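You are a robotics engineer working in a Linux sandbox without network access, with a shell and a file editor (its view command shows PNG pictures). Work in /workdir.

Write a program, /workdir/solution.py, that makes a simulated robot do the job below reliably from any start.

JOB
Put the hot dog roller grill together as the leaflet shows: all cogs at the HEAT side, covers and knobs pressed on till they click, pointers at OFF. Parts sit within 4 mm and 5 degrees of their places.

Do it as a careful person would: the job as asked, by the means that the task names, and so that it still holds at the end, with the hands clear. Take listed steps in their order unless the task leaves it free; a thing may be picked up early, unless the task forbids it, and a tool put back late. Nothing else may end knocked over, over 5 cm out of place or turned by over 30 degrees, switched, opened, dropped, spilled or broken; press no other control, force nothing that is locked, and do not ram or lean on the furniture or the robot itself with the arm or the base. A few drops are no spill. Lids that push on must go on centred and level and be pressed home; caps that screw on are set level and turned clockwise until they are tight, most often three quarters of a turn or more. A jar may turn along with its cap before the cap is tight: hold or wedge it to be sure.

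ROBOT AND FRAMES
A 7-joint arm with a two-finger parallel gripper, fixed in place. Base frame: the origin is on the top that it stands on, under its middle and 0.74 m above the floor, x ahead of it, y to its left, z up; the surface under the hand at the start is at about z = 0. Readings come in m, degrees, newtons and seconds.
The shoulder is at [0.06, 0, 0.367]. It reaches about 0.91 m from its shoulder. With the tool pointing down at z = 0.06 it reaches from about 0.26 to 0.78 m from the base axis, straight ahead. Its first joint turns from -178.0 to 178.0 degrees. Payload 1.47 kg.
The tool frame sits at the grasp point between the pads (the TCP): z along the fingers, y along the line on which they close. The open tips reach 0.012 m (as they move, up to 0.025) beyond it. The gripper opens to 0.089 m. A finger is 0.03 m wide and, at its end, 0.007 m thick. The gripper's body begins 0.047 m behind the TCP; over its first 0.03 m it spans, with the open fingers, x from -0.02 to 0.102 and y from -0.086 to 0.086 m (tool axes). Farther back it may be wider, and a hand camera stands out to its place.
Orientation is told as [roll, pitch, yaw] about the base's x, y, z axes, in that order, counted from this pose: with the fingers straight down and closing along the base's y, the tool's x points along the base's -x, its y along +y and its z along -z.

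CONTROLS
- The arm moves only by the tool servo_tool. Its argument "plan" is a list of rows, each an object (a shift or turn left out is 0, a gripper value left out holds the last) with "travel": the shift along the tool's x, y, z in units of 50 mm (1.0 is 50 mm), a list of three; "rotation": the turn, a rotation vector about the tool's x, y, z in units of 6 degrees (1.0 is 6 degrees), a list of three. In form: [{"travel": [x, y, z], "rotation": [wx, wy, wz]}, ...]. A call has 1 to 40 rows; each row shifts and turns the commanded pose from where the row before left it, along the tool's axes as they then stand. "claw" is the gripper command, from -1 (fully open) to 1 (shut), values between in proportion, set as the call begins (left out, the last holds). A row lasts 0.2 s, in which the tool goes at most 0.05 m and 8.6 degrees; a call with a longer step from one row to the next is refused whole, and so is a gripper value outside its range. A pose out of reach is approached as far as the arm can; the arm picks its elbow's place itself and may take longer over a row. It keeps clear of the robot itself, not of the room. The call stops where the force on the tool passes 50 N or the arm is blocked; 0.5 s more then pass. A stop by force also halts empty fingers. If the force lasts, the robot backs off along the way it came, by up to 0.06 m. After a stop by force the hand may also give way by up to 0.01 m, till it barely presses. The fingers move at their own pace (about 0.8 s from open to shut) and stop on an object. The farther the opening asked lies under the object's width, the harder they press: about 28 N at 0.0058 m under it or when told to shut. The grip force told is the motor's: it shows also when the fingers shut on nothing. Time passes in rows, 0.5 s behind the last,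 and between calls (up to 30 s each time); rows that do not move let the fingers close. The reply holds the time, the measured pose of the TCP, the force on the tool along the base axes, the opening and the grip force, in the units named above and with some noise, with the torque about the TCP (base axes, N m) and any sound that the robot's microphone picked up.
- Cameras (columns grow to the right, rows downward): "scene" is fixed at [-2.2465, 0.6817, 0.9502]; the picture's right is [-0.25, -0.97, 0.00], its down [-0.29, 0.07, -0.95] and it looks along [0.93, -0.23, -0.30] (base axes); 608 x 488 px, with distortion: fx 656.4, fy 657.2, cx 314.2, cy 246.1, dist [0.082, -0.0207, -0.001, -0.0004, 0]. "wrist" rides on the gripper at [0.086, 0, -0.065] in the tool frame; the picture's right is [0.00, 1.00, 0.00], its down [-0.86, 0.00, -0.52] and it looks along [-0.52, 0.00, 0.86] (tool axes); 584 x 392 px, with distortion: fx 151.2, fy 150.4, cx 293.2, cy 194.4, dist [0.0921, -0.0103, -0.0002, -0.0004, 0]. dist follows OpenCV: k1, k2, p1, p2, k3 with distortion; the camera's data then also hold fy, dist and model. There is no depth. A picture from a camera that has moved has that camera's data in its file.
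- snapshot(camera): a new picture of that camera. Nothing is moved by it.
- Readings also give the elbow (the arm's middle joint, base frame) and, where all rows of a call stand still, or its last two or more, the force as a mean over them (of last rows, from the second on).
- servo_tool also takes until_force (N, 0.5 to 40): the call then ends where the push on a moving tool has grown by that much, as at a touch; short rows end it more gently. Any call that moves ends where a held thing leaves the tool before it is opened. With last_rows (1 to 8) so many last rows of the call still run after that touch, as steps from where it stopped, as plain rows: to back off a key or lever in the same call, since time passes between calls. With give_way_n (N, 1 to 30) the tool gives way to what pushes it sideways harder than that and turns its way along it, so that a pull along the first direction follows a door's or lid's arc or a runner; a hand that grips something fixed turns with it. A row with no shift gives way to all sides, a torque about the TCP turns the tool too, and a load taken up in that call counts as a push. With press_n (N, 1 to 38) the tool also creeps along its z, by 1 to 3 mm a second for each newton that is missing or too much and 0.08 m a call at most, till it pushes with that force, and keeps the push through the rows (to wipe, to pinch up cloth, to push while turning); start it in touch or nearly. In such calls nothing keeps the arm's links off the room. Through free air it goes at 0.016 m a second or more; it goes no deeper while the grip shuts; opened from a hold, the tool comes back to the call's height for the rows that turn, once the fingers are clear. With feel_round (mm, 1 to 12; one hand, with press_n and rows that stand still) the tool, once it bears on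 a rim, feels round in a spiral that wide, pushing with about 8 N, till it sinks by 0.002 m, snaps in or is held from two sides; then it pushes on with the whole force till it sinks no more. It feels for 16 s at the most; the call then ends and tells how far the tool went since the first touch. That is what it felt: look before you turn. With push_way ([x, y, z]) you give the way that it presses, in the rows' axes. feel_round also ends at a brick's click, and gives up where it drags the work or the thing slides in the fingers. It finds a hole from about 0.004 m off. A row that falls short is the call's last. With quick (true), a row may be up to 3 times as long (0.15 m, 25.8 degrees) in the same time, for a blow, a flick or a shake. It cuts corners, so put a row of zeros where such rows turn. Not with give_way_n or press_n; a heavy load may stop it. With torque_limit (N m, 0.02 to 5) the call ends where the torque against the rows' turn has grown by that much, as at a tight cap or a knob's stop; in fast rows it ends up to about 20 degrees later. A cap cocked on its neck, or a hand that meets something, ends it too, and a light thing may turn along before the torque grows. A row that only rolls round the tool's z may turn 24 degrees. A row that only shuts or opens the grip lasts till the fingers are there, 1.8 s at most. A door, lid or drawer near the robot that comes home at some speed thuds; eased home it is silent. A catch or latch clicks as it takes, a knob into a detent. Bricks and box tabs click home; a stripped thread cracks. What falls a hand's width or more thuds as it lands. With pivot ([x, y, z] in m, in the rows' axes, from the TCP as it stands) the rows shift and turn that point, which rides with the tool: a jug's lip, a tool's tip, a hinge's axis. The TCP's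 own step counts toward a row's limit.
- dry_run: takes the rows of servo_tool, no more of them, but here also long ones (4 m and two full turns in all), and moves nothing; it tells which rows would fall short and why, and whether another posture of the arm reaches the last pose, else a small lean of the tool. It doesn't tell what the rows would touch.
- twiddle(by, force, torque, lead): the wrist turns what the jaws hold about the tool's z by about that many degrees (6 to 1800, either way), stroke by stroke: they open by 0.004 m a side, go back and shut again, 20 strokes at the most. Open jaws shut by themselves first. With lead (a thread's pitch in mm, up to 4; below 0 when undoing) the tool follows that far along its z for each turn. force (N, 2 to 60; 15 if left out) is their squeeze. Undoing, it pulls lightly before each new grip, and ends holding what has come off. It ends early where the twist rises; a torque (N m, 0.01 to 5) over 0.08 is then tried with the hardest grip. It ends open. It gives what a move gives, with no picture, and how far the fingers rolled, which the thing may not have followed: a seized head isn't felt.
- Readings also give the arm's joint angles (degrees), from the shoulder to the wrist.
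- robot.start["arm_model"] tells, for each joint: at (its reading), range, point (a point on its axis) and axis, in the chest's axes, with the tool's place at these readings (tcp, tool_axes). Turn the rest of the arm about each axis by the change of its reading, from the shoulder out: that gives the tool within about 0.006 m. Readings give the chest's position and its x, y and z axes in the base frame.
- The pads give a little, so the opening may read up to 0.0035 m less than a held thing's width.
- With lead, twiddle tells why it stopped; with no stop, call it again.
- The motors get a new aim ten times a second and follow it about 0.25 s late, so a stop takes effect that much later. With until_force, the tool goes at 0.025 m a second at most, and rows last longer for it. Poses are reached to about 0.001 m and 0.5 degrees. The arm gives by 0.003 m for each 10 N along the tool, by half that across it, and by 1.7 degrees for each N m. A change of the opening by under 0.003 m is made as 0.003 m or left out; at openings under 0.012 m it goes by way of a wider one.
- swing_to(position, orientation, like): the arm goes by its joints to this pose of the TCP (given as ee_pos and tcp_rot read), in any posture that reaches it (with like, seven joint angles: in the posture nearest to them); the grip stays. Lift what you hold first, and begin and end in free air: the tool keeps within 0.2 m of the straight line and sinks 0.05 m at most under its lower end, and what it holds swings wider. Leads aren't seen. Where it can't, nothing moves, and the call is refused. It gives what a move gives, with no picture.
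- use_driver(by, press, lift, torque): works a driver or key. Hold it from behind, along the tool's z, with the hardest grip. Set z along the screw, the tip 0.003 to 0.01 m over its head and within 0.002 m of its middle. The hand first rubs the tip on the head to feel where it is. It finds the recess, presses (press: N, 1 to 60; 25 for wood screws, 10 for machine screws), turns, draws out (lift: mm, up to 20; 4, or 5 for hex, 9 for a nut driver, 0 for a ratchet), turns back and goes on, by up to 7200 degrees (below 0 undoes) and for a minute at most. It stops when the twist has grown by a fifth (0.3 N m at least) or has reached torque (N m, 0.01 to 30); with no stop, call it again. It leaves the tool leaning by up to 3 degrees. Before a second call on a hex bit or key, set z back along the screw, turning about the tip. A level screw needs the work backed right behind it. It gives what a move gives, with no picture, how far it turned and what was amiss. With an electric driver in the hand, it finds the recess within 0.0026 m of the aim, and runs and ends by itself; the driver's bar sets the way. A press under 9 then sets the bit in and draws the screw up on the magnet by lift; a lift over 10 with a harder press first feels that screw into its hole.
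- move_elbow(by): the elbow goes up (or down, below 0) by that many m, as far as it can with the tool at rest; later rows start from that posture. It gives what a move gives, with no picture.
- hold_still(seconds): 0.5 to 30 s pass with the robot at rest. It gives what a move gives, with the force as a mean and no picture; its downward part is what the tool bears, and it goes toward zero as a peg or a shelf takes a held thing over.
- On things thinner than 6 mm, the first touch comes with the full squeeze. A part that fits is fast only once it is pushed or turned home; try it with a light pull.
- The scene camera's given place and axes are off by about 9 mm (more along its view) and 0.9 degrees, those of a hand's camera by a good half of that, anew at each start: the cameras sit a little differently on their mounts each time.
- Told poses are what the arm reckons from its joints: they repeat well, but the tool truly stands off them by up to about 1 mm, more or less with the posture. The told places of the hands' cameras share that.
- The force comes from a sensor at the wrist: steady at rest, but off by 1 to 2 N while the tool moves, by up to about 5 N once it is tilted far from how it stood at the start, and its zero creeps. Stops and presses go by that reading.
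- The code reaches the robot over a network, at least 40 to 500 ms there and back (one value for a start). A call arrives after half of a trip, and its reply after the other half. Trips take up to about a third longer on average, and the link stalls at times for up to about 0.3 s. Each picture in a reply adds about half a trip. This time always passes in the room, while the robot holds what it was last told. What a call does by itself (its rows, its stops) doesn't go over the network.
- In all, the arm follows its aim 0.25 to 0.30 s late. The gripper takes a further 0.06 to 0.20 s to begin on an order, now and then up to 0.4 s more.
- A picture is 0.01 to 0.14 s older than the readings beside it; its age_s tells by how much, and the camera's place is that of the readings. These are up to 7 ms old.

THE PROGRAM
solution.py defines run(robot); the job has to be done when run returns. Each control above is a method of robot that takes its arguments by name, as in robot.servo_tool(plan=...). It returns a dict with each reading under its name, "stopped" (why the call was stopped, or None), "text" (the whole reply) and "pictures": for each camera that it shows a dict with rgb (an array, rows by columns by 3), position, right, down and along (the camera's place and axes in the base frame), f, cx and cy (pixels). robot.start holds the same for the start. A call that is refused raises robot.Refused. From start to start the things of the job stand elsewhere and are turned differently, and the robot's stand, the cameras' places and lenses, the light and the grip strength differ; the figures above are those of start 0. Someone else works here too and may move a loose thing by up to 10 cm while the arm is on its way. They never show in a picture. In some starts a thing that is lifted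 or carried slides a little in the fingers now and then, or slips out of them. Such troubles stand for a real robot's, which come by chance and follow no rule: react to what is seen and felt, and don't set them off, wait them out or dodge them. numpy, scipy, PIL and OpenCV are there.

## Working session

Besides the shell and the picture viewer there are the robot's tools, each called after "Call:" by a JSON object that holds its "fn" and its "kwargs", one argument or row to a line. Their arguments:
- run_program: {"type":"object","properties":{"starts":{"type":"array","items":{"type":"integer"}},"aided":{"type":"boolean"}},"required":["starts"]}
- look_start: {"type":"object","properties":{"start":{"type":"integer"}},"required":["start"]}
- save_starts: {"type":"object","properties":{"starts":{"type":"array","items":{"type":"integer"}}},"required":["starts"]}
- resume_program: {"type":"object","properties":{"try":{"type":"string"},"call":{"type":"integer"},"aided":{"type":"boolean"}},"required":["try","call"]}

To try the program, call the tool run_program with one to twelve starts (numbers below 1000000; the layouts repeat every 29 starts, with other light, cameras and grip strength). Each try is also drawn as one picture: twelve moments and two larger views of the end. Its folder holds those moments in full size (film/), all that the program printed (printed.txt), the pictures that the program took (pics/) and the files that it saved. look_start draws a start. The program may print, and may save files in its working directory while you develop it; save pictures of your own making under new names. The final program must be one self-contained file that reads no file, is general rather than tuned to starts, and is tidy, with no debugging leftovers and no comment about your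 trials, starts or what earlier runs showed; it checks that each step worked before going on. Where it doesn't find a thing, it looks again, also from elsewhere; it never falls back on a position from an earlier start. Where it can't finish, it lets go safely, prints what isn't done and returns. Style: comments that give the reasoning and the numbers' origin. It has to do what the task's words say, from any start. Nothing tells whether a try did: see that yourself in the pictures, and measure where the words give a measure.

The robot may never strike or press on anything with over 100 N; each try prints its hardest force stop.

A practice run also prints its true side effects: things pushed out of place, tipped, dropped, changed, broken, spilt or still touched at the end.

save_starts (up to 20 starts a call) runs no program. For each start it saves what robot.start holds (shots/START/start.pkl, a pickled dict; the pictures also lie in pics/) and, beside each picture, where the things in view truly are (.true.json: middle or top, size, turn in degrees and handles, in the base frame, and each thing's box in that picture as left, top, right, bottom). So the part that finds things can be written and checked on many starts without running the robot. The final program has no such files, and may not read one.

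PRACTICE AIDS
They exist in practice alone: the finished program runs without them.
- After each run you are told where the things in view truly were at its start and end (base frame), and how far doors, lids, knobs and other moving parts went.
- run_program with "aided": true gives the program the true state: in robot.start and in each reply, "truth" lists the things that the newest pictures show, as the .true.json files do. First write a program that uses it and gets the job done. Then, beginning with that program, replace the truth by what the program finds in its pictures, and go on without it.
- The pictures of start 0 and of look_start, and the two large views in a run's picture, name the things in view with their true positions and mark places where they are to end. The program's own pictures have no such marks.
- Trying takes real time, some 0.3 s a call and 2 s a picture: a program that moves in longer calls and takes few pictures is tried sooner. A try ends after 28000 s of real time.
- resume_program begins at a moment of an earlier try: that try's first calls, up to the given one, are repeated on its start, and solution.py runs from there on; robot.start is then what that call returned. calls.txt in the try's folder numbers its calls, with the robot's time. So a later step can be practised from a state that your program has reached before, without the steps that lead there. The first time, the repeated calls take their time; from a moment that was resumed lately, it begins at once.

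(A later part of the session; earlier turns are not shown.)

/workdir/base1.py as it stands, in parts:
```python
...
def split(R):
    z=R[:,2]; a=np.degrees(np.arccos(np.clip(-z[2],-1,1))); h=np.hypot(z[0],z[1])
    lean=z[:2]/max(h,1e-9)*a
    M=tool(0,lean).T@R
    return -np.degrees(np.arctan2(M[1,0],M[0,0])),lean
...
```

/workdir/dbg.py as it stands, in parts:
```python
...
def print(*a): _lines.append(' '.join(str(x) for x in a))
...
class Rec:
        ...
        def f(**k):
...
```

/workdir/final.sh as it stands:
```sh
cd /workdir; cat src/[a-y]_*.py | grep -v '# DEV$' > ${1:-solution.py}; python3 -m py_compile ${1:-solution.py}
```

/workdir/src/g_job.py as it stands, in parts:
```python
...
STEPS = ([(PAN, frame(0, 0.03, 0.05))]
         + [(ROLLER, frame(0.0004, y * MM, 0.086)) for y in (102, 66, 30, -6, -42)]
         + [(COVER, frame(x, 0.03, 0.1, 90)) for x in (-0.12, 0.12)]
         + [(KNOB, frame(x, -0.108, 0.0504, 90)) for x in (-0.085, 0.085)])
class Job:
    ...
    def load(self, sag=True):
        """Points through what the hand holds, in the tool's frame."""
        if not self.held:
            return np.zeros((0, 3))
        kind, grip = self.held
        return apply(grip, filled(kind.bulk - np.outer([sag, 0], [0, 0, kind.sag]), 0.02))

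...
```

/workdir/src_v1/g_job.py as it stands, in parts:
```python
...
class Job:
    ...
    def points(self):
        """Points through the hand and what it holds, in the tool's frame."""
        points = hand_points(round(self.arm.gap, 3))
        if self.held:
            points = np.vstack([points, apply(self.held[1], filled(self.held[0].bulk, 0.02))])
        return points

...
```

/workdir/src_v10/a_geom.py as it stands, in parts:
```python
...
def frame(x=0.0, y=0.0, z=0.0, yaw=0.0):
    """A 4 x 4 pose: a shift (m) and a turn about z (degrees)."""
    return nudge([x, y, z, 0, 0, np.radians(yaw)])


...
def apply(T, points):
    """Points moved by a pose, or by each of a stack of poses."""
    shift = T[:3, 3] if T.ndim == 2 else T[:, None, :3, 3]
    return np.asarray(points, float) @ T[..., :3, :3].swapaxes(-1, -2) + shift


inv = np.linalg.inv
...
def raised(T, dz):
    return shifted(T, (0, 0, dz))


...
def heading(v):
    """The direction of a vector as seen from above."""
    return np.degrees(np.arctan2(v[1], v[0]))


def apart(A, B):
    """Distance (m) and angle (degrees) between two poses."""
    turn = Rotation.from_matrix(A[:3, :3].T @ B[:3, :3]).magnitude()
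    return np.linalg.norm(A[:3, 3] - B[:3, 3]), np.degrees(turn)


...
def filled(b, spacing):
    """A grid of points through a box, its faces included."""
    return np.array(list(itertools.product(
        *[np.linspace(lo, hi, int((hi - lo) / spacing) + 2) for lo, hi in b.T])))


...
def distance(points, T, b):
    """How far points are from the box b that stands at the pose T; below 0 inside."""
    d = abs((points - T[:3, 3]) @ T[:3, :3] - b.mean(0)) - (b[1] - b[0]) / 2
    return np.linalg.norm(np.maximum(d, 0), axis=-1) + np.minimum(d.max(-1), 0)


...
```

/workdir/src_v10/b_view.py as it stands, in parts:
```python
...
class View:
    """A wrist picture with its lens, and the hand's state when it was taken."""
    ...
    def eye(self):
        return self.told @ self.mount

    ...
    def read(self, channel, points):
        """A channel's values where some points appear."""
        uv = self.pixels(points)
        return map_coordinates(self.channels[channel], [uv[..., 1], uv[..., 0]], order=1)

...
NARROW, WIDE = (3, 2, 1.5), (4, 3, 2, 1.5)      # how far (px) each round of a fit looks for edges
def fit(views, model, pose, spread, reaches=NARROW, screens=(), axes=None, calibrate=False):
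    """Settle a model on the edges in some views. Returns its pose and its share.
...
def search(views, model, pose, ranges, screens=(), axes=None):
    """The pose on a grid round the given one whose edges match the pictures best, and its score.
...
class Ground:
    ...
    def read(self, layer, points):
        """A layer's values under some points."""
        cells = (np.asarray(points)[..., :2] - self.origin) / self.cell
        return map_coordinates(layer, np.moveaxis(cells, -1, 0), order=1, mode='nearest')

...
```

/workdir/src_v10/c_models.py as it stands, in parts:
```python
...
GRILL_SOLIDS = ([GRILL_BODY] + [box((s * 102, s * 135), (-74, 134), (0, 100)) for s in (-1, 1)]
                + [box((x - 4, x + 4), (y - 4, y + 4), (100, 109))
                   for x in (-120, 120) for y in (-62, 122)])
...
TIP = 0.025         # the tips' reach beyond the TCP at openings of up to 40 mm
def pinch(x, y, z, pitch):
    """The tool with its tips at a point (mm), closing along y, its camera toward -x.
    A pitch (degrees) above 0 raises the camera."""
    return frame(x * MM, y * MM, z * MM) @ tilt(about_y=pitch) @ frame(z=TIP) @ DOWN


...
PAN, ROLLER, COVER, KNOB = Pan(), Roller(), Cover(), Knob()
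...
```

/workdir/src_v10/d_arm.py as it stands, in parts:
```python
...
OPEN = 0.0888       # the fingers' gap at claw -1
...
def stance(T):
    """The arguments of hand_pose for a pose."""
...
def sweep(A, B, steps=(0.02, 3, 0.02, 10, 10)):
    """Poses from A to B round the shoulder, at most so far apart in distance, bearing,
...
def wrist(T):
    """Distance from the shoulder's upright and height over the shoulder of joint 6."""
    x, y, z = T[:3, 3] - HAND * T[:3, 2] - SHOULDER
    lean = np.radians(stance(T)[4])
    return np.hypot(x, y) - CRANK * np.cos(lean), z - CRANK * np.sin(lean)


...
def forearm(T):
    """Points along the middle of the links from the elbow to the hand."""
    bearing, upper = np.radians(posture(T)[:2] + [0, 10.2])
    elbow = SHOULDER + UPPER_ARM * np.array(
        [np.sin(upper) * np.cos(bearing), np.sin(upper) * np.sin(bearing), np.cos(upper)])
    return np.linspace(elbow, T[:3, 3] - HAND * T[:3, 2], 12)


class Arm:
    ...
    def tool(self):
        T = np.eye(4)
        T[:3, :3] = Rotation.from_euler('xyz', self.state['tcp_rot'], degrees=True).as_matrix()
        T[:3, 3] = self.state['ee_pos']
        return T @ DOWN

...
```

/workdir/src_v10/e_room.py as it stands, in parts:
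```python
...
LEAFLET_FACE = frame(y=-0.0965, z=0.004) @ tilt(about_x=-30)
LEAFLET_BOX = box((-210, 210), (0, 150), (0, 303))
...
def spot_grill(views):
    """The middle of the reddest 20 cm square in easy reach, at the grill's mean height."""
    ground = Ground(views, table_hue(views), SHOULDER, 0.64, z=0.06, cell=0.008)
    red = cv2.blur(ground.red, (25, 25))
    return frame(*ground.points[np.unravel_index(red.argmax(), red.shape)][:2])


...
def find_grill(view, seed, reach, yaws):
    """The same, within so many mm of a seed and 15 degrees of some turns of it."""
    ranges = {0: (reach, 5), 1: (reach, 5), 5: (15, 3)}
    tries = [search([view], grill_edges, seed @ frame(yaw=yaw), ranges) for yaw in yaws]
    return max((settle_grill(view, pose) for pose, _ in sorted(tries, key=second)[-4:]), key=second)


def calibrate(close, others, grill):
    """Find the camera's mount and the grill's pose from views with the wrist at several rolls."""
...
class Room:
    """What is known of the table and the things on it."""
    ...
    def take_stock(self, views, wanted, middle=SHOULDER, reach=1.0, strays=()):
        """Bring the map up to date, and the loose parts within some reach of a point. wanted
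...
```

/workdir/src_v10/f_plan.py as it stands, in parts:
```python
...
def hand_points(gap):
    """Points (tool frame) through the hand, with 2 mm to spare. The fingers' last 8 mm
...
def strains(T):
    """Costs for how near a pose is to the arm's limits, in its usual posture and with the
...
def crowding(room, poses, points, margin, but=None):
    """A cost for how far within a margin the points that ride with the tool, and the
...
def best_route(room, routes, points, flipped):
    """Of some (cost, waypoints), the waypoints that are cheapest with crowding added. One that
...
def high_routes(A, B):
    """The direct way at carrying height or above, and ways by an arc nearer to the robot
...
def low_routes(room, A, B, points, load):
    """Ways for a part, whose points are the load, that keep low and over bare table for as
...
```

View /workdir/v/k283.png

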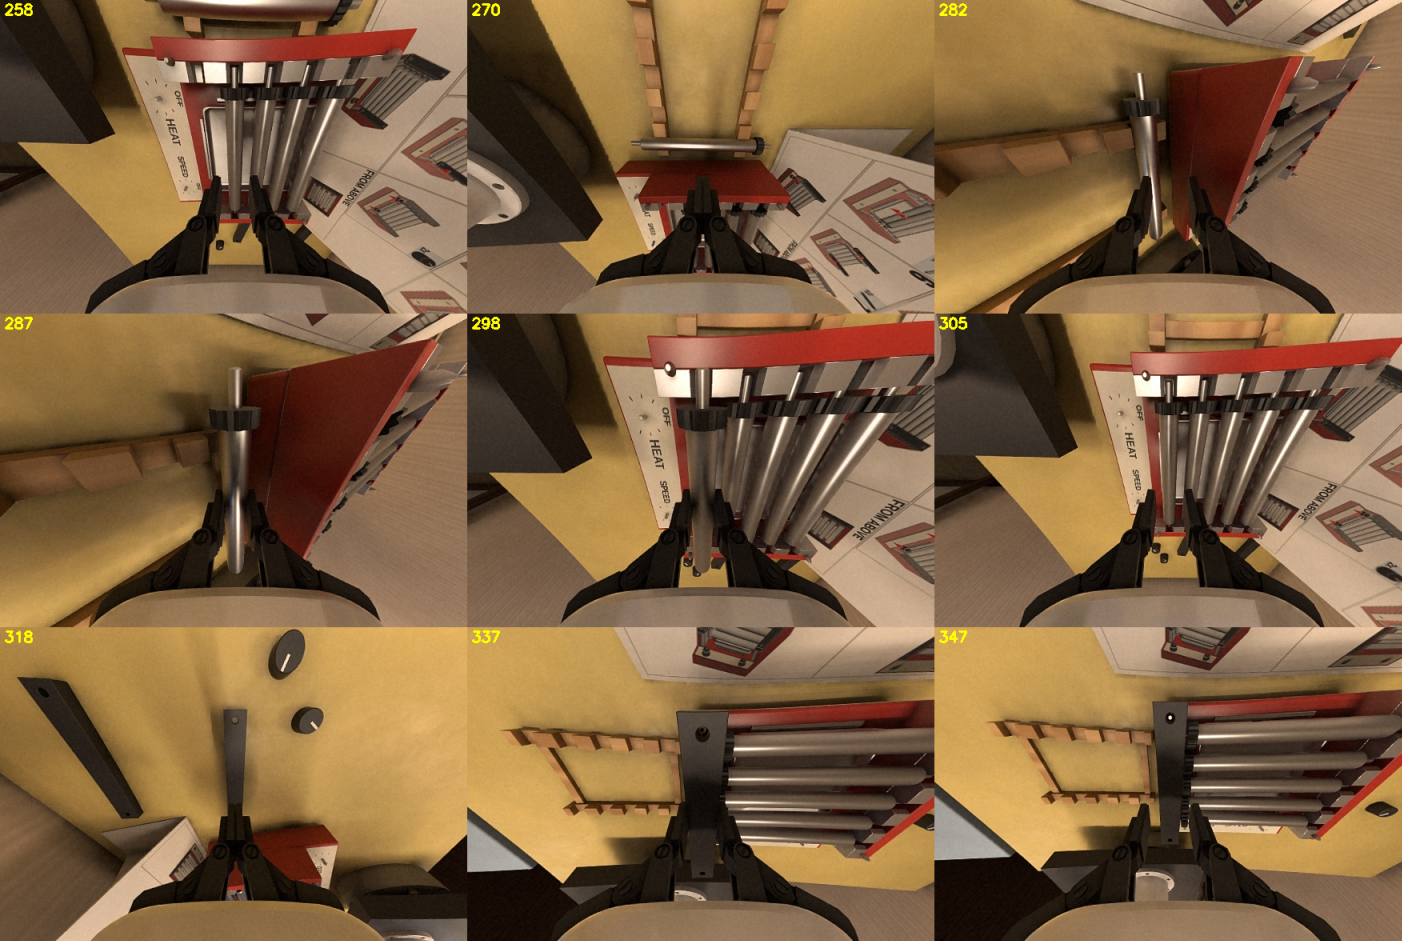

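```bash
cd /workdir && cat > solution.py <<'E'
def run(robot):
    s = robot.start
    print(s['ee_pos'], s['tcp_rot'], s['joint angles'], s['elbow'], s['force'])
E
grep snapshot runs/055_start290/calls.txt | tail -2
```

```text
385 666.2 s snapshot
393 682.3 s snapshot
```

Call:
{"fn": "resume_program", "kwargs": {
  "try": "055_start283",
  "call": 287
}}

```text
start 283: the program ran to its end; ended at 574 s after 0 calls; force stops 0; side effects: hr cover0 is still touched; picture: runs/057_start283/film.png
truly, at the start (base frame, m): roller grill middle [0.312, -0.165, 0.055], turned -88.0 degrees; drip pan middle [0.067, -0.426, 0.009], turned -162.0 degrees; roller middle [0.374, 0.313, 0.014], turned -12.0 degrees; roller middle [0.322, 0.154, 0.024], turned 180.0 degrees; roller middle [0.322, 0.108, 0.024], turned 0.0 degrees; roller middle [0.322, 0.061, 0.024], turned 0.0 degrees; roller middle [0.322, 0.013, 0.024], turned 180.0 degrees; bearing cover middle [0.346, -0.457, 0.008], turned -13.0 degrees; control knob middle [0.261, -0.59, 0.01], turned -34.0 degrees; bearing cover middle [0.543, -0.52, 0.008], turned -12.0 degrees; control knob middle [0.233, -0.523, 0.01], turned 38.0 degrees; grill leaflet middle [0.567, -0.175, 0.133], turned -90.0 degrees; drying cradle middle [0.322, 0.107, 0.012], turned -90.0 degrees
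truly, at the end (base frame, m): roller grill middle [0.312, -0.165, 0.055], turned -88.0 degrees; drip pan middle [0.342, -0.165, 0.059], turned -179.0 degrees; roller middle [0.414, -0.164, 0.086], turned -88.0 degrees; roller middle [0.306, -0.166, 0.086], turned -88.0 degrees; roller middle [0.342, -0.165, 0.086], turned -88.0 degrees; roller middle [0.378, -0.164, 0.086], turned -88.0 degrees; roller middle [0.27, -0.168, 0.086], turned -89.0 degrees; bearing cover middle [0.346, -0.457, 0.064], turned -12.0 degrees; control knob middle [0.261, -0.59, 0.01], turned -34.0 degrees; bearing cover middle [0.543, -0.52, 0.008], turned -12.0 degrees; control knob middle [0.233, -0.523, 0.01], turned 38.0 degrees; grill leaflet middle [0.567, -0.175, 0.133], turned -90.0 degrees
[0.3431, -0.4703, 0.0857] [0.1, 0.1, 77.7] [-58.4, 36.4, -0.5, 109.3, 0.2, 34.3, 43.3] [0.173, -0.184, 0.5719] [-0.2, -0.3, -0.6]
```

Call:
{"fn": "resume_program", "kwargs": {
  "try": "055_start290",
  "call": 393
}}

```text
start 290: the program ran to its end; ended at 682 s after 0 calls; force stops 0; side effects: none; picture: runs/058_start290/film.png
truly, at the start (base frame, m): roller grill middle [0.408, 0.031, 0.055], turned -42.0 degrees; drip pan middle [0.491, -0.246, 0.009], turned 132.0 degrees; roller middle [0.187, 0.366, 0.024], turned 33.0 degrees; roller middle [0.213, 0.326, 0.024], turned -147.0 degrees; roller middle [0.238, 0.288, 0.024], turned 33.0 degrees; roller middle [0.264, 0.249, 0.024], turned 33.0 degrees; roller middle [0.29, 0.208, 0.024], turned -147.0 degrees; bearing cover middle [0.728, -0.168, 0.008], turned 76.0 degrees; control knob middle [0.627, -0.308, 0.01], turned 84.0 degrees; bearing cover middle [0.836, -0.081, 0.008], turned -142.0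 degrees; control knob middle [0.576, -0.38, 0.01], turned -129.0 degrees; grill leaflet middle [0.616, 0.22, 0.133], turned -45.0 degrees; drying cradle middle [0.238, 0.287, 0.012], turned -57.0 degrees
truly, at the end (base frame, m): roller grill middle [0.408, 0.031, 0.055], turned -42.0 degrees; drip pan middle [0.429, 0.054, 0.059], turned 138.0 degrees; roller middle [0.477, 0.107, 0.086], turned -42.0 degrees; roller middle [0.453, 0.08, 0.086], turned -42.0 degrees; roller middle [0.429, 0.054, 0.086], turned -42.0 degrees; roller middle [0.405, 0.027, 0.086], turned -42.0 degrees; roller middle [0.381, -0.001, 0.086], turned -42.0 degrees; bearing cover middle [0.339, 0.134, 0.108], turned 138.0 degrees; control knob middle [0.273, 0.008, 0.06], turned -42.0 degrees; bearing cover middle [0.518, -0.027, 0.108], turned 138.0 degrees; control knob middle [0.399, -0.106, 0.06], turned -42.0 degrees; grill leaflet middle [0.616, 0.22, 0.133], turned -45.0 degrees
[0.398, -0.1055, 0.1757] [-0.1, -0.1, -157.1] [-23.8, -5.7, 6.6, 151.8, 1.2, 34.0, -41.1] [0.0831, -0.0041, 0.664] [0.3, -0.4, -0.7]
```

```bash
cd /workdir && cp solution.py v/probe.py && sh final.sh && cmp solution.py v/final_053.py && echo "final restored" && python3 chk.py <<'E'
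280: 313 115 55 -90; 344 116 59 0; 415 116 86 -90; 308 115 86 -90; 270 115 86 -90; 379 116 86 -90; 343 116 86 -90; 342 235 108 90; 204 200 60 -89; 343 -5 108 90; 205 30 60 -89
281: 354 20 55 -38; 373 42 59 -39; 418 100 86 -38; 374 43 86 -38; 396 71 86 -38; 352 14 86 -38; 328 -14 86 -38; 279 118 108 141; 354 -118 60 -38; 467 -31 108 -39; 221 -12 60 -38
282: 278 -285 55 -86; 308 -283 59 4; 381 -279 86 -86; 309 -284 86 -86; 345 -281 86 -86; 273 -287 86 -86; 236 -288 86 -86; 300 -163 108 94; 165 -208 60 -85; 317 -403 108 94; 177 -377 60 -87
283: 311 -165 55 -89; 341 -165 59 -179; 413 -164 86 -89; 305 -165 86 -89; 341 -164 86 -89; 377 -164 86 -89; 269 -167 86 -89; 338 -44 108 91; 201 -82 60 -90; 343 -284 108 91; 205 -252 60 -88
284: 421 47 55 -50; 444 66 59 -50; 499 112 86 -50; 416 43 86 -50; 444 66 86 -50; 472 89 86 -50; 388 19 86 -50; 367 158 108 130; 283 43 60 -50; 521 -26 108 130; 393 -88 60 -50
285: 393 31 55 -136; 415 9 59 44; 365 62 86 -136; 439 -16 86 -136; 390 36 86 -136; 415 10 86 -136; 465 -43 86 -136; 500 94 108 45; 379 168 60 -136; 329 -74 108 44; 257 49 60 -136
286: 392 18 55 -43; 412 40 59 -133; 437 67 86 -43; 363 -13 86 -43; 388 13 86 -43; 412 40 86 -43; 462 92 86 -43; 324 122 108 -43; 256 -3 60 -42; 500 -42 108 137; 380 -119 60 -43
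287: 276 -190 55 -84; 305 -187 59 6; 271 -191 86 -84; 234 -195 86 -84; 306 -188 86 -84; 342 -183 86 -84; 378 -180 86 -84; 293 -67 108 96; 159 -117 60 -84; 319 -306 108 96; 178 -286 60 -84
288: 277 -200 55 -92; 308 -200 59 -92; 379 -203 86 -92; 343 -204 86 -92; 271 -200 86 -92; 307 -201 86 -92; 235 -200 86 -92; 311 -81 108 88; 172 -112 60 -91; 303 -321 108 88; 166 -282 60 -92
289: 278 -262 55 -91; 309 -263 59 -1; 380 -265 86 -91; 272 -262 86 -91; 308 -263 86 -91; 344 -264 86 -91; 236 -262 86 -91; 311 -143 108 89; 172 -174 60 -91; 305 -382 108 89; 168 -344 60 -91
290: 408 31 55 -42; 429 54 59 138; 477 107 86 -42; 453 80 86 -42; 429 54 86 -42; 405 27 86 -42; 381 -1 86 -42; 339 134 108 138; 273 8 60 -42; 518 -27 108 138; 399 -106 60 -42
291: 270 -220 55 -86; 301 -219 59 -86; 372 -214 86 -86; 336 -217 86 -86; 300 -218 86 -86; 264 -220 86 -86; 228 -224 86 -86; 292 -98 108 93; 157 -142 60 -86; 307 -337 108 94; 168 -311 60 -86
E
sed -n 1,40p replay.py; awk '/^== bearing cover/{c++} c==1' runs/056_start283/trace.txt | cut -c1-190 | head -40
```

```text
final restored
280 places 10 worst mm 1.4 worst dz 0 worst deg 1.0 OK
281 places 10 worst mm 2.1 worst dz 0 worst deg 1.0 OK
282 places 10 worst mm 1.9 worst dz 0 worst deg 1.0 OK
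283 places 10 worst mm 1.3 worst dz 0 worst deg 1.0 OK
284 places 10 worst mm 1.3 worst dz 0 worst deg 0 OK
285 places 10 worst mm 1.5 worst dz 0 worst deg 1.0 OK
286 places 10 worst mm 0.7 worst dz 0 worst deg 1.0 OK
287 places 10 worst mm 1.1 worst dz 0 worst deg 0 OK
288 places 10 worst mm 1.7 worst dz 0 worst deg 1.0 OK
289 places 10 worst mm 1.2 worst dz 0 worst deg 0 OK
290 places 10 worst mm 1.4 worst dz 0 worst deg 0 OK
291 places 10 worst mm 1.6 worst dz 0 worst deg 1.0 OK
"""python3 replay.py FILE RUN... : feed logged replies to a program; tell where its commands first differ"""
import sys,pickle,glob,time,numpy as np
class Diverged(BaseException): pass
def flat(v):
    if isinstance(v,dict): return [x for k in sorted(v) for x in flat(v[k])]
    if isinstance(v,(list,tuple)): return [x for u in v for x in flat(u)]
    return [0.0] if isinstance(v,str) else [float(v)]
class R:
    class Refused(Exception): pass
    def __init__(s,L): s.L=L; s.i=0; s.start=L[0][2]
    def __getattr__(s,n):
        def f(**k):
            s.i+=1
            if s.i>=len(s.L): raise Diverged('past the end')
            m,kk,o=s.L[s.i]; a,b=flat(k),flat(kk)
            if m!=n or sorted(k)!=sorted(kk) or len(a)!=len(b) or np.abs(np.subtract(a,b)).max()>2e-3:
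                raise Diverged(f'{n} vs {m} {sorted(k)} {len(a)} {len(b)}',len(a)==len(b) and np.abs(np.subtract(a,b)).max())
            if isinstance(o,str): raise s.Refused(o)
            return o
        return f
src=open(sys.argv[1]).read()
for run in sys.argv[2:]:
    for d in sorted(glob.glob(f'/workdir/runs/{run}*/log.pkl')):
        L=pickle.load(open(d,'rb')); r=R(L); g={'print':lambda *a:None}; exec(compile(src,sys.argv[1],'exec'),g); t=time.time()
        try: g['run'](r); res='ended'
        except Diverged as e: res=e.args
        print(d.split('/')[-2],r.i,'of',len(L)-1,res,f'{time.time()-t:.0f}s',flush=True)
== bearing cover 7
  #254 servo plan=3 t500 [270.0 -166.5 174.7] [-0.1 -0.2 91.7] F[-0.1 -0.1 -0.1] M[0.01 -0.03 -0.02] g0.0 q[-38 -24 -0 168 0 35 50]  
  #255 swing  t501 [314.3 -257.7 174.5] [0.1 0.0 86.9] F[0.1 -0.2 -0.1] M[0.02 0.01 -0.02] g0.0 q[-42 -4 -4 150 -1 34 48]  
  #256 swing  t502 [339.5 -359.6 174.9] [0.1 0.1 82.4] F[-0.1 -0.2 -0.1] M[0.02 -0.01 -0.01] g0.0 q[-52 11 0 131 -0 38 46]  
  #257 swing  t504 [343.7 -470.3 174.7] [0.1 0.0 77.8] F[-0.5 -0.1 -0.6] M[0.00 -0.08 -0.02] g0.0 q[-60 26 1 109 -0 45 44]  
  #258 servo plan=11 until=8 t507 [344.0 -470.4 130.0] [0.1 0.1 77.4] F[0.0 -0.2 -0.1] M[0.01 0.00 0.00] g0.0 q[-59 31 0 110 -0 40 44]  
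  #259 snap
  refind [-0.5  0.7  0. ] -0.1 1.0 0.92 TRUE[-0.2 0.2 0.0] yaw-0.5 tilt0
  plan fit [0.55 -58.96 0.03 43.59 0.00 0.00] [0.30 -8.57 0.13 -10.23 0.00 0.00]
  #260 servo plan=1 claw=0.01 t509 [344.0 -470.4 130.1] [0.1 0.1 77.4] F[-0.1 -0.2 0.0] M[0.00 -0.02 -0.01] g44.5 q[-59 31 0 110 -0 40 44]  
  #261 servo plan=5 t511 [343.1 -470.4 65.1] [0.1 0.1 77.4] F[-0.1 -0.2 -0.1] M[0.02 -0.02 -0.01] g44.5 q[-59 39 -0 109 0 32 44]  
  #262 snap
  refind [0.2 0.3 0. ] 0.1 1.0 0.93 TRUE[-0.4 -0.1 0.0] yaw-0.5 tilt0
  #263 servo plan=3 t512 [343.4 -470.9 60.4] [0.1 0.1 77.4] F[-0.1 -0.2 -0.1] M[0.02 -0.03 0.00] g44.5 q[-58 40 -0 109 0 32 44]  
  #264 servo plan=8 until=5 t515 [343.4 -470.5 29.9] [0.1 0.1 77.4] F[-0.1 -0.2 -0.2] M[0.00 -0.03 0.00] g44.5 q[-60 44 1 107 -1 28 45]  
  #265 servo plan=1 claw=1.0 t516 [343.5 -470.7 30.0] [0.1 0.1 77.4] F[-0.6 -0.1 0.0] M[-0.10 -0.06 -0.01] g30.0 q[-60 44 1 107 -1 28 45]  
  #266 servo plan=7 t518 [343.4 -470.5 49.9] [0.1 0.1 77.4] F[-0.2 -0.3 -0.6] M[0.02 -0.04 0.00] g30.0 q[-60 41 1 108 -1 30 45]  
  #267 snap
  grip [-0.6  0.3  0.3] [ 0.   0.2 -0.1] 0.96 TRUE[0.8 0.1 -0.4] yaw-0.5 tilt0
  route [(0.55, -59, 86), (0.55, -59, 86), (0.52, -53, 86), (0.52, -53, 154), (0.3, -8, 154)]
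  #268 servo plan=4 t522 [343.0 -470.3 85.6] [0.1 0.1 77.4] F[0.0 -0.2 -0.8] M[0.01 0.00 0.00] g30.0 q[-59 36 0 109 -1 34 44]  
  #269 swing  t524 [343.5 -471.2 85.9] [0.0 0.2 104.3] F[-0.2 -0.2 -0.8] M[0.01 -0.03 -0.01] g30.0 q[-58 36 -1 109 1 34 16]  
  #270 swing  t525 [343.7 -471.5 85.9] [0.2 -0.2 131.0] F[-0.1 0.0 -0.4] M[-0.04 -0.03 -0.01] g30.0 q[-59 37 0 109 -1 35 -9]  
  #271 swing  t526 [372.6 -415.0 85.9] [0.0 -0.1 137.2] F[-0.2 0.4 -0.7] M[-0.07 -0.05 -0.01] g30.0 q[-53 32 0 117 -0 31 -10]  
  #272 servo plan=6 t528 [372.8 -415.4 154.8] [0.0 -0.1 137.2] F[-0.2 -0.2 -0.7] M[0.00 -0.05 -0.02] g30.0 q[-53 24 -0 117 0 40 -10]  
  #273 swing  t530 [410.5 -275.4 154.6] [0.0 -0.1 151.8] F[-0.2 -0.7 -0.1] M[0.09 -0.05 -0.01] g30.0 q[-37 12 -1 134 0 34 -10]  
  #274 swing  t531 [400.7 -146.8 154.8] [0.0 -0.1 166.9] F[-0.2 -0.2 -0.7] M[0.00 -0.06 0.00] g30.0 q[-29 1 6 149 -0 30 -10]  
  #275 swing  t532 [353.0 -43.7 154.1] [0.3 0.0 -178.4] F[-0.1 -0.4 -0.7] M[0.03 -0.02 0.00] g30.0 q[-9 -12 0 164 -0 29 -10]  
  #276 servo plan=3 until=8 t534 [353.4 -44.3 151.8] [0.0 -0.3 -178.4] F[-0.2 -0.1 -0.6] M[0.00 -0.05 0.00] g30.0 q[-9 -12 0 164 0 28 -10]  
  #277 snap
  grip [0.4 0.  1.9] [ 0.   1.1 -0. ] 0.56 TRUE[0.1 -0.0 0.6] yaw0.3 tilt1
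  local grill [ 0.6 -0.   0.2] -0.04 0.83 48
  #278 servo plan=3 t536 [353.5 -44.2 150.8] [0.0 -1.1 -178.4] F[-0.1 -0.1 -0.6] M[-0.01 -0.05 0.00] g30.0 q[-9 -11 0 163 -0 29 -10]  
  #279 servo plan=14 until=6 give_=2 t538 [353.4 -44.3 134.6] [0.0 -1.1 -178.4] F[-0.5 0.1 0.9] M[0.02 0.01 -0.02] g30.0 q[-9 -7 0 163 -0 25 -10] stopped in row 10: TOUCH 
  touch at [-0.1 -0.1  2.5] 0.2
  #280 servo plan=10 press=14 push_=[0.01919744239968967, 5.421010862427522e-20, 0.9998157121216442] give_=3 t541 [354.3 -44.0 134.0] [-0.2 -2.3 -178.5] F[-2.6 -0.4 12.2] M[-0.04 0.17 -0.01]
  #281 servo plan=10 press=20 push_=[0.040131792532559725, 0.0034878393293898617, 0.9991883076802569] give_=3 t544 [354.3 -44.0 133.8] [-0.3 -2.3 -178.5] F[-2.9 0.2 19.0] M[-0.03 0.31 -0.02]
  #282 servo plan=10 press=26 push_=[0.040131792532559725, 0.0052317457133764025, 0.9991806984049051] give_=3 t547 [353.8 -44.3 133.1] [-0.2 -2.0 -178.5] F[-3.7 1.0 25.9] M[-0.04 0.23 -0.02]
  #283 servo plan=1 claw=0.1 t548 [353.7 -44.2 133.1] [-0.1 -1.9 -178.5] F[-0.2 -0.3 -0.1] M[0.03 -0.03 -0.01] g40.1 q[-9 -6 0 162 -0 26 -10]  
  #284 servo plan=7 t551 [347.7 -43.3 167.0] [-0.1 -2.4 -178.5] F[-0.1 -0.3 -0.1] M[0.02 -0.02 -0.01] g40.1 q[-9 -15 0 162 -0 35 -10]  
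```

```bash
cd /workdir && cat > lf.py <<'E'
import sys, json, glob, cv2, numpy as np
g={}; exec(compile(open('solution.py').read(),'s','exec'),g); globals().update(g)
CAM=np.eye(4); CAM[:3,:3]=Rotation.from_matrix(np.array([[0,1,0],[-0.857,0,-0.515],[-0.515,0,0.857]]).T).as_matrix(); CAM[:3,3]=[0.086,0,-0.065]
def view(f,mount,gap=OPEN):
    p=json.load(open(f[:-3]+'json')); p['rgb']=cv2.imread(f)[...,::-1]
    v=View(p,np.eye(4),gap,mount); v.tool=v.told@inv(CAM); return v
def room_of(d):
    fs=sorted(glob.glob(d+'/pics/*wrist.png'),key=lambda f:int(f.split('/')[-1].split('_')[0]))[1:8]
    m=np.eye(4); V=[view(f,m) for f in fs]; views,close=V[:4],V[4:]
    grill,sh=find_grill(views[-1],spot_grill(views),60,range(0,360,30)); grill,sh=calibrate(close,views,grill)
    return Room(V,grill),m,V
if __name__=='__main__':
    room,m,V=room_of('runs/055_start283')
    foot=room.leaflet@inv(LEAFLET_FACE); print('leaflet foot',foot[:3,3].round(4),round(heading(foot[:,0]),1),'grill',room.grill[:2,3].round(4),round(heading(room.grill[:,0]),1))
    for n in (318,321,326,337,347,355,374,384):
        v=view(f'runs/055_start283/pics/{n}_wrist.png',m,0.03)
        G,s=fit([v],grill_edges,room.grill,(2,2,0,0,0,1))
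        F=search([v],leaflet_edges,foot,{0:(24,2),1:(16,2),5:(4,1)},[(room.grill,b) for b in GRILL_SOLIDS[:3]])[0]
        F,t=fit([v],leaflet_edges,F,(5,5,0,0,0,2),WIDE,[(room.grill,b) for b in GRILL_SOLIDS[:3]])
        print(n,'tool',v.tool[:3,3].round(3),stance(v.tool).round(2),'grill',round(heading(G[:,0]),2),round(s,2),'leaflet',F[:2,3].round(3),round(heading(F[:,0]),1),round(t,2))
E
python3 lf.py
```

```text
leaflet foot [ 0.5675 -0.1748  0.0017] -90.1 grill [ 0.3121 -0.1653] -88.4
318 tool [ 0.344 -0.47   0.13 ] [  0.55 -58.83   0.13  43.43  -0.06  -0.07] grill -88.39 0.0 leaflet [ 0.556 -0.167] -86.1 0.0
321 tool [ 0.343 -0.47   0.065] [  0.55 -58.96   0.06  43.31  -0.06  -0.06] grill -88.39 0.0 leaflet [ 0.552 -0.151] -94.1 0.0
326 tool [ 0.344 -0.47   0.049] [ 5.500e-01 -5.892e+01  5.000e-02  4.335e+01 -6.000e-02 -8.000e-02] grill -88.39 0.0 leaflet [ 0.552 -0.151] -94.1 0.0
337 tool [ 0.354 -0.044  0.151] [  0.3   -8.6    0.15 -10.34  -0.42  -0.05] grill -88.43 0.34 leaflet [ 0.55  -0.199] -88.2 0.56
347 tool [ 0.348 -0.043  0.176] [  0.29  -8.53   0.18 -10.14  -1.45  -0.33] grill -87.6 0.52 leaflet [ 0.568 -0.175] -90.1 0.92
355 tool [ 0.541 -0.529  0.132] [  0.72 -47.69   0.13  54.2    5.72  -7.87] grill -88.39 0.0 leaflet [ 0.552 -0.151] -94.1 0.0
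374 tool [ 0.356 -0.284  0.153] [  0.41 -43.86   0.15 -45.34   6.9    6.93] grill -88.45 0.45 leaflet [ 0.549 -0.156] -88.1 0.58
384 tool [ 0.352 -0.28   0.175] [  0.4  -43.81   0.18 -45.22   6.51   6.97] grill -88.03 0.35 leaflet [ 0.551 -0.159] -85.9 0.45
```

```bash
cd /workdir && awk '$1>=306 && $1<=345' runs/055_start283/calls.txt | awk '{printf "%s:%s:%s ", $1,$2,substr($4,1,4)}'; echo; python3 - <<'E'
import cv2, numpy as np, glob
fs=sorted(glob.glob('runs/055_start283/film/*.png'))
ims=[cv2.imread(f) for f in fs]
cv2.imwrite('v/k283.png',np.hstack([cv2.resize(ims[k][100:260,170:350],None,fx=2.2,fy=2.2,interpolation=cv2.INTER_CUBIC) for k in (7,9,10,11)]))
E
cat > lf2.py <<'E'
from lf import *
room,m,V=room_of('runs/055_start283')
foot=room.leaflet@inv(LEAFLET_FACE); end=frame(0.5625,-0.16,0.0017,-93.1)
sc=[(room.grill,b) for b in GRILL_SOLIDS[:3]]
for n in (337,347,355,358,363,374,384,389,392,397,419,427,440,458,467,470):
    v=view(f'runs/055_start283/pics/{n}_wrist.png',m,0.03)
    print(n,v.tool[:3,3].round(3),stance(v.tool)[3:].round(),[round(float(fit([v],leaflet_edges,F,(1,1,0,0,0,.3),NARROW,sc)[1]),2) for F in (foot,end)])
E
python3 lf2.py; awk '/^== bearing cover/{c++} c==2' runs/056_start283/trace.txt | cut -c1-170 | grep -A12 "route" | head -16
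```

```text
306:608.0:snap 307:610.5:swin 308:612.9:swin 309:614.3:swin 310:615.8:swin 311:617.6:swin 312:620.6:serv 313:620.9:snap 314:622.6:serv 315:624.4:serv 316:624.6:snap 317:626.2:serv 318:628.6:serv 319:630.5:serv 320:632.7:serv 321:632.9:snap 322:636.4:serv 323:638.0:swin 324:639.5:swin 325:641.0:swin 326:643.0:serv 327:644.4:swin 328:645.8:swin 329:647.1:swin 330:648.5:serv 331:648.8:snap 332:650.3:serv 333:653.2:serv 334:655.9:serv 335:658.7:serv 336:661.5:serv 337:663.1:serv 338:665.3:serv 339:666.9:serv 340:668.3:serv 341:668.6:snap 342:674.8:swin 343:676.5:swin 344:680.4:serv 345:680.7:snap 
337 [ 0.354 -0.044  0.151] [-10.  -0.  -0.] [0.86, 0.19]
347 [ 0.348 -0.043  0.176] [-10.  -1.  -0.] [0.92, 0.14]
355 [ 0.541 -0.529  0.132] [54.  6. -8.] [0.0, 0.0]
358 [ 0.541 -0.529  0.067] [54.  6. -8.] [0.0, 0.0]
363 [ 0.541 -0.53   0.052] [54.  6. -8.] [0.0, 0.0]
374 [ 0.356 -0.284  0.153] [-45.   7.   7.] [0.4, 0.59]
384 [ 0.352 -0.28   0.175] [-45.   7.   7.] [0.28, 0.92]
389 [ 0.262 -0.59   0.128] [-126.    0.   -0.] [0.0, 0.0]
392 [ 0.261 -0.589  0.063] [-129.    0.   -0.] [0.0, 0.0]
397 [ 0.262 -0.59   0.048] [-128.    0.   -0.] [0.0, 0.0]
419 [ 0.202 -0.083  0.131] [-32.   0.  -0.] [0.0, 0.0]
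427 [ 0.202 -0.083  0.176] [-32.   0.  -0.] [0.0, 0.0]
440 [ 0.234 -0.524  0.128] [-24.   0.  -0.] [0.24, 0.93]
458 [ 0.206 -0.254  0.131] [118.   0.   0.] [0.0, 0.0]
467 [ 0.206 -0.254  0.175] [118.  -0.   0.] [0.0, 0.0]
470 [ 0.204 -0.254  0.18 ] [108.   2.   6.] [0.0, 0.0]
```

View /workdir/v/k283.png

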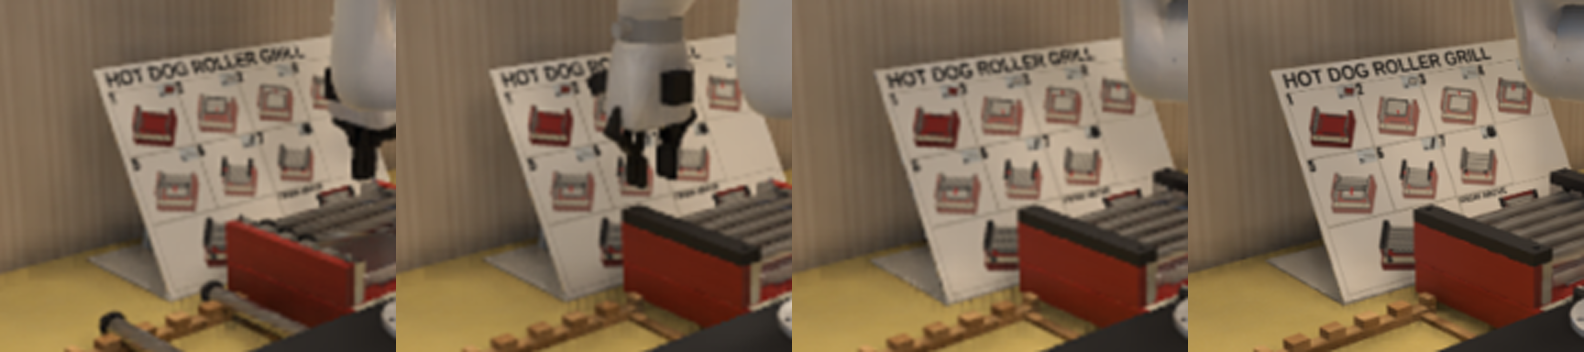

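```bash
cd /workdir && cat > lf3.py <<'E'
from lf import *
room,m,V=room_of('runs/055_start283')
room.take_stock(V,[k for k,_ in STEPS])
room.loose=[(k,p) for k,p in room.loose if k is KNOB]; room.placed=STEPS[:7]
T={n:view(f'runs/055_start283/pics/{n}_wrist.png',m,0.03).tool for n in (347,355,363,374)}
def report(way,points,label):
    print(label,[tuple(stance(P)[:4].round(2).tolist()) for P in way])
    for A,B in itertools.pairwise(way):
        P=sweep(A,B,(0.004,0.5,0.004,2,2)); pts=apply(P,points); d=distance(pts,room.leaflet,LEAFLET_BOX)
        L=np.array([distance(forearm(Q),room.leaflet,LEAFLET_BOX).min()-0.055 for Q in P])
        i,j=np.unravel_index(d.argmin(),d.shape); print('   leg gap %.0f mm'%(d.min()*1000),'tool pt',(points[j]*1000).round(),'at',pts[i,j].round(3),'forearm %.0f'%(L.min()*1000))
pts=np.vstack([hand_points(0.04),[[0,0,TIP]]])
report(best_route(room,list(high_routes(T[347],T[355])),pts,False),pts,'empty')
cover=frame(0.543,-0.52,0,-12+90); cover=min((cover,cover@frame(yaw=180)),key=lambda C:apart(C@pinch(-14,0,5,0),T[363])[1])
grip=inv(T[363])@raised(cover,0.02); print(grip[:3,3].round(3))
load=apply(grip,filled(COVER.bulk,0.02)); pts=np.vstack([hand_points(0.03),load,[[0,0,TIP]]])
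report(best_route(room,list(high_routes(T[363],T[374]))+list(low_routes(room,T[363],T[374],pts,load)),pts,False),pts,'carry')
E
python3 lf3.py; awk '/^==/{p=$0} p~/cover 8/' runs/056_start283/trace.txt | cut -c1-150 | grep -E "route|swing|plan " | head -24
```

```text
empty [(0.29, -8.53, 0.18, -10.14), (0.36, -8.53, 0.18, -10.14), (0.36, -47.69, 0.18, 54.2), (0.72, -47.69, 0.18, 54.2)]
   leg gap 71 mm tool pt [115.  19. -77.] at [ 0.532 -0.069  0.252] forearm 203
   leg gap 71 mm tool pt [115.  19. -77.] at [ 0.532 -0.069  0.252] forearm 203
   leg gap 69 mm tool pt [-14. -70. -33.] at [ 0.525 -0.429  0.206] forearm 141
[-0.015 -0.     0.03 ]
carry [(0.72, -47.77, 0.18, 54.15), (0.41, -43.86, 0.18, -45.34)]
   leg gap 9 mm tool pt [-118.  -16.   12.] at [ 0.546 -0.393  0.143] forearm 140
  #288 swing  t556 [416.3 -53.5 175.2] [-0.1 -0.1 -178.5] F[-0.1 -0.4 -0.1] M[0.03 -0.03 -0.01] g40.1 q[-8 -4 -0 151 0 34 -10]  
  #289 swing  t558 [302.2 -266.1 175.0] [-0.1 -0.3 78.1] F[0.1 -0.2 0.0] M[0.00 -0.01 -0.02] g40.1 q[-45 -4 -3 151 0 34 54]  
  #290 swing  t559 [382.5 -353.6 175.1] [0.0 3.2 78.3] F[-0.1 -0.2 0.0] M[0.01 -0.02 -0.01] g40.1 q[-43 14 -4 128 -3 37 57]  
  #291 swing  t561 [461.9 -441.3 175.0] [0.1 6.6 78.2] F[0.0 -0.2 0.0] M[0.02 0.00 -0.01] g40.1 q[-42 32 -5 100 -4 44 59]  
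  #292 swing  t563 [542.0 -528.7 175.1] [0.0 10.0 78.1] F[0.1 -0.6 -0.3] M[0.05 -0.01 -0.01] g40.1 q[-42 56 -6 59 -4 60 58]  
  plan fit [0.72 -47.72 0.03 54.04 5.87 -8.09] [0.41 -43.91 0.13 -45.57 7.00 7.14]
  #299 swing  t575 [481.4 -526.5 197.7] [0.2 5.0 151.4] F[-0.1 -0.3 0.1] M[0.01 -0.01 -0.01] g44.1 q[-52 44 1 75 1 56 -24]  
  #300 swing  t577 [422.9 -518.3 219.7] [0.0 0.0 -135.0] F[0.2 -0.6 0.1] M[0.06 0.02 -0.02] g44.1 q[-55 38 0 82 -0 61 -100]  
  #303 swing  t582 [422.8 -518.8 219.8] [0.1 -0.1 135.0] F[-0.2 -0.3 0.0] M[0.02 -0.04 -0.01] g44.1 q[-54 38 -1 82 1 61 -10]  
  #304 swing  t585 [423.6 -518.4 219.8] [0.0 -0.1 44.9] F[-0.1 -0.3 0.0] M[0.03 -0.01 -0.01] g44.1 q[-53 38 -2 82 2 61 79]  
  #307 swing  t589 [523.3 -432.0 220.4] [0.0 -0.1 146.9] F[-0.2 -0.3 0.1] M[0.02 -0.05 0.00] g44.1 q[-43 38 -0 81 0 61 -10]  
  #310 swing  t594 [523.4 -432.0 219.9] [0.0 -0.1 57.1] F[-0.2 -0.3 0.0] M[0.02 -0.06 0.00] g44.1 q[-41 38 -2 82 2 61 79]  
  #313 swing  t602 [461.0 -549.0 174.7] [0.1 -0.1 77.8] F[-0.1 -0.7 0.2] M[0.08 -0.01 0.00] g44.1 q[-54 52 -0 64 0 64 48]  
  plan fit [0.68 -53.88 0.03 48.42 0.00 0.00] [0.41 -43.48 0.13 -45.14 0.00 0.00]
  route [(0.68, -54, 86), (0.45, -51, 86), (0.45, -51, 86), (0.45, -51, 154), (0.41, -43, 154)]
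  #325 swing  t620 [422.3 -481.3 85.6] [-0.1 -0.1 109.6] F[-0.5 0.2 -0.3] M[-0.04 -0.05 0.00] g30.0 q[-52 44 -1 94 1 41 16]  
  #326 swing  t621 [383.4 -415.8 86.2] [0.0 -0.3 141.7] F[0.2 -0.5 -0.6] M[0.06 0.01 0.00] g30.0 q[-52 33 -1 115 1 32 -14]  
  #327 swing  t623 [342.3 -350.8 86.1] [-0.1 -0.5 173.5] F[0.0 -0.5 -0.5] M[0.04 -0.02 -0.01] g30.0 q[-51 24 -0 132 -0 24 -44]  
  #329 swing  t626 [360.3 -283.5 154.6] [-0.1 -0.2 -178.4] F[-0.2 -0.3 -0.6] M[0.04 -0.03 0.00] g30.0 q[-46 8 3 140 -1 32 -44]  
```

```bash
cd /workdir && cat > lf4.py <<'E'
exec(open('lf3.py').read().split("pts=np.vstack([hand_points(0.04)")[0])
cover=frame(0.543,-0.52,0,-12+90); cover=min((cover,cover@frame(yaw=180)),key=lambda C:apart(C@pinch(-14,0,5,0),T[363])[1])
grip=inv(T[363])@raised(cover,0.02)
load=apply(grip,filled(COVER.bulk,0.02)); pts=np.vstack([hand_points(0.03),load,[[0,0,TIP]]])
rows=[]
for cost,way in low_routes(room,T[363],T[374],pts,load):
    poses=np.vstack([sweep(*l) for l in itertools.pairwise(way)]); c=crowding(room,poses,pts,0.02)
    fine=np.vstack([sweep(*l,(0.004,0.5,0.004,2,2)) for l in itertools.pairwise(way)])
    gap=[distance(apply(P,pts),room.leaflet,LEAFLET_BOX).min()*1000 for P in (poses,fine)]
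    n=[len(sweep(A,B,(0.08,30,0.13,45,15)))-1 for A,B in itertools.pairwise(way) if apart(A,B)[1]>1 or np.hypot(*(A-B)[:2,3])>0.005]
    s=100*sum(strains(Q)[0]==np.inf for Q in poses)
    rows.append((cost+c+s,cost,c,s,gap,n,[tuple(stance(P)[:4].round(2).tolist()) for P in way]))
for r in sorted(rows,key=lambda r:r[1]+r[2])[:8]: print('%.2f %.2f %.2f'%r[:3],r[3],np.round(r[4]),r[5],r[6][1:-1])
print([round(r[2],1) for r in rows])
E
python3 lf4.py
```

```text
inf 4.94 inf 0 [ -9. -13.] [2, 3] [(0.58, -46.06, 0.09, 10.63), (0.58, -46.06, 0.16, 10.63)]
inf 14.91 inf 0 [-21. -22.] [2, 5, 3] [(0.58, -47.77, 0.09, 54.15), (0.58, -47.77, 0.16, 54.15), (0.25, -47.77, 0.16, 54.15)]
inf 13.32 inf 0 [-12. -13.] [2, 5, 2] [(0.58, -47.77, 0.09, 25.14), (0.58, -47.77, 0.16, 25.14), (0.25, -47.77, 0.16, -45.34)]
inf 15.15 inf 0 [-22. -24.] [2, 5, 3] [(0.58, -47.49, 0.09, 54.15), (0.58, -47.49, 0.16, 54.15), (0.25, -46.8, 0.16, 54.15)]
inf 13.53 inf 0 [-13. -13.] [2, 5, 2] [(0.6, -47.53, 0.09, 29.28), (0.6, -47.53, 0.16, 29.28), (0.25, -46.8, 0.16, -45.34)]
inf 15.39 inf 0 [-23. -24.] [2, 5, 3] [(0.6, -47.29, 0.09, 54.15), (0.6, -47.29, 0.16, 54.15), (0.25, -45.82, 0.16, 54.15)]
inf 13.64 inf 0 [-14. -14.] [2, 5, 2] [(0.6, -47.29, 0.09, 29.28), (0.6, -47.29, 0.16, 29.28), (0.25, -45.82, 0.16, -45.34)]
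inf 15.52 inf 0 [-25. -25.] [2, 5, 3] [(0.6, -47.04, 0.09, 54.15), (0.6, -47.04, 0.16, 54.15), (0.25, -44.84, 0.16, 54.15)]
[inf, inf, inf, inf, inf, inf, inf, inf, inf, inf, inf, inf, inf, inf, inf, inf, inf, inf, inf, inf, inf, inf, inf, inf, inf, inf, inf, inf, inf, inf, inf, inf, inf, inf, inf, inf, inf, inf, inf, inf, inf, inf, inf, inf, inf, inf, inf, inf, inf, inf, inf]
```

```bash
cd /workdir && cat >> lf4.py <<'E'
print('----')
for r in sorted(rows,key=lambda r:-r[4][0])[:6]: print('%.2f %.2f %.2f'%r[:3],r[3],np.round(r[4]),r[5],r[6][1:-1])
print([(k.name,p[:3,3].round(3)) for k,p in room.loose], stance(T[363]).round(3), heading(cover[:,0]))
E
python3 lf4.py | sed -n '/----/,$p'; python3 - <<'E'
import cv2, numpy as np
d='/workdir/runs/055_start283/'
cv2.imwrite('/workdir/v/k283.png',np.hstack([cv2.imread(d+f'pics/{n}_wrist.png') for n in (363,374)]))
E
```

```text
----
inf 4.14 inf 0 [-0. -7.] [3, 2, 1] [(0.54, -47.77, 0.09, -9.8), (0.54, -47.77, 0.16, -9.8), (0.45, -47.77, 0.16, -45.34)]
inf 4.27 inf 0 [-1. -7.] [2, 2, 1] [(0.56, -47.22, 0.09, -2.7), (0.56, -47.22, 0.16, -2.7), (0.45, -46.8, 0.16, -45.34)]
inf 4.34 inf 0 [-2. -8.] [2, 2, 1] [(0.56, -46.66, 0.09, -2.7), (0.56, -46.66, 0.16, -2.7), (0.45, -45.82, 0.16, -45.34)]
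inf 4.57 inf 0 [ -4. -11.] [2, 2, 1] [(0.58, -46.31, 0.09, 4.41), (0.58, -46.31, 0.16, 4.41), (0.45, -44.84, 0.16, -45.34)]
inf 4.76 inf 0 [ -5. -12.] [2, 2, 1] [(0.58, -45.82, 0.09, 4.41), (0.58, -45.82, 0.16, 4.41), (0.45, -43.86, 0.16, -45.34)]
inf 4.16 inf 0 [ -7. -11.] [3, 1, 2] [(0.55, -47.77, 0.09, -45.34), (0.5, -46.31, 0.09, -45.34), (0.5, -46.31, 0.16, -45.34)]
[('control knob', array([ 0.262, -0.59 ,  0.   ])), ('control knob', array([ 0.234, -0.523,  0.   ]))] [ 7.1500e-01 -4.7775e+01  5.2000e-02  5.4153e+01  5.7270e+00 -7.8780e+00] 78.0
```

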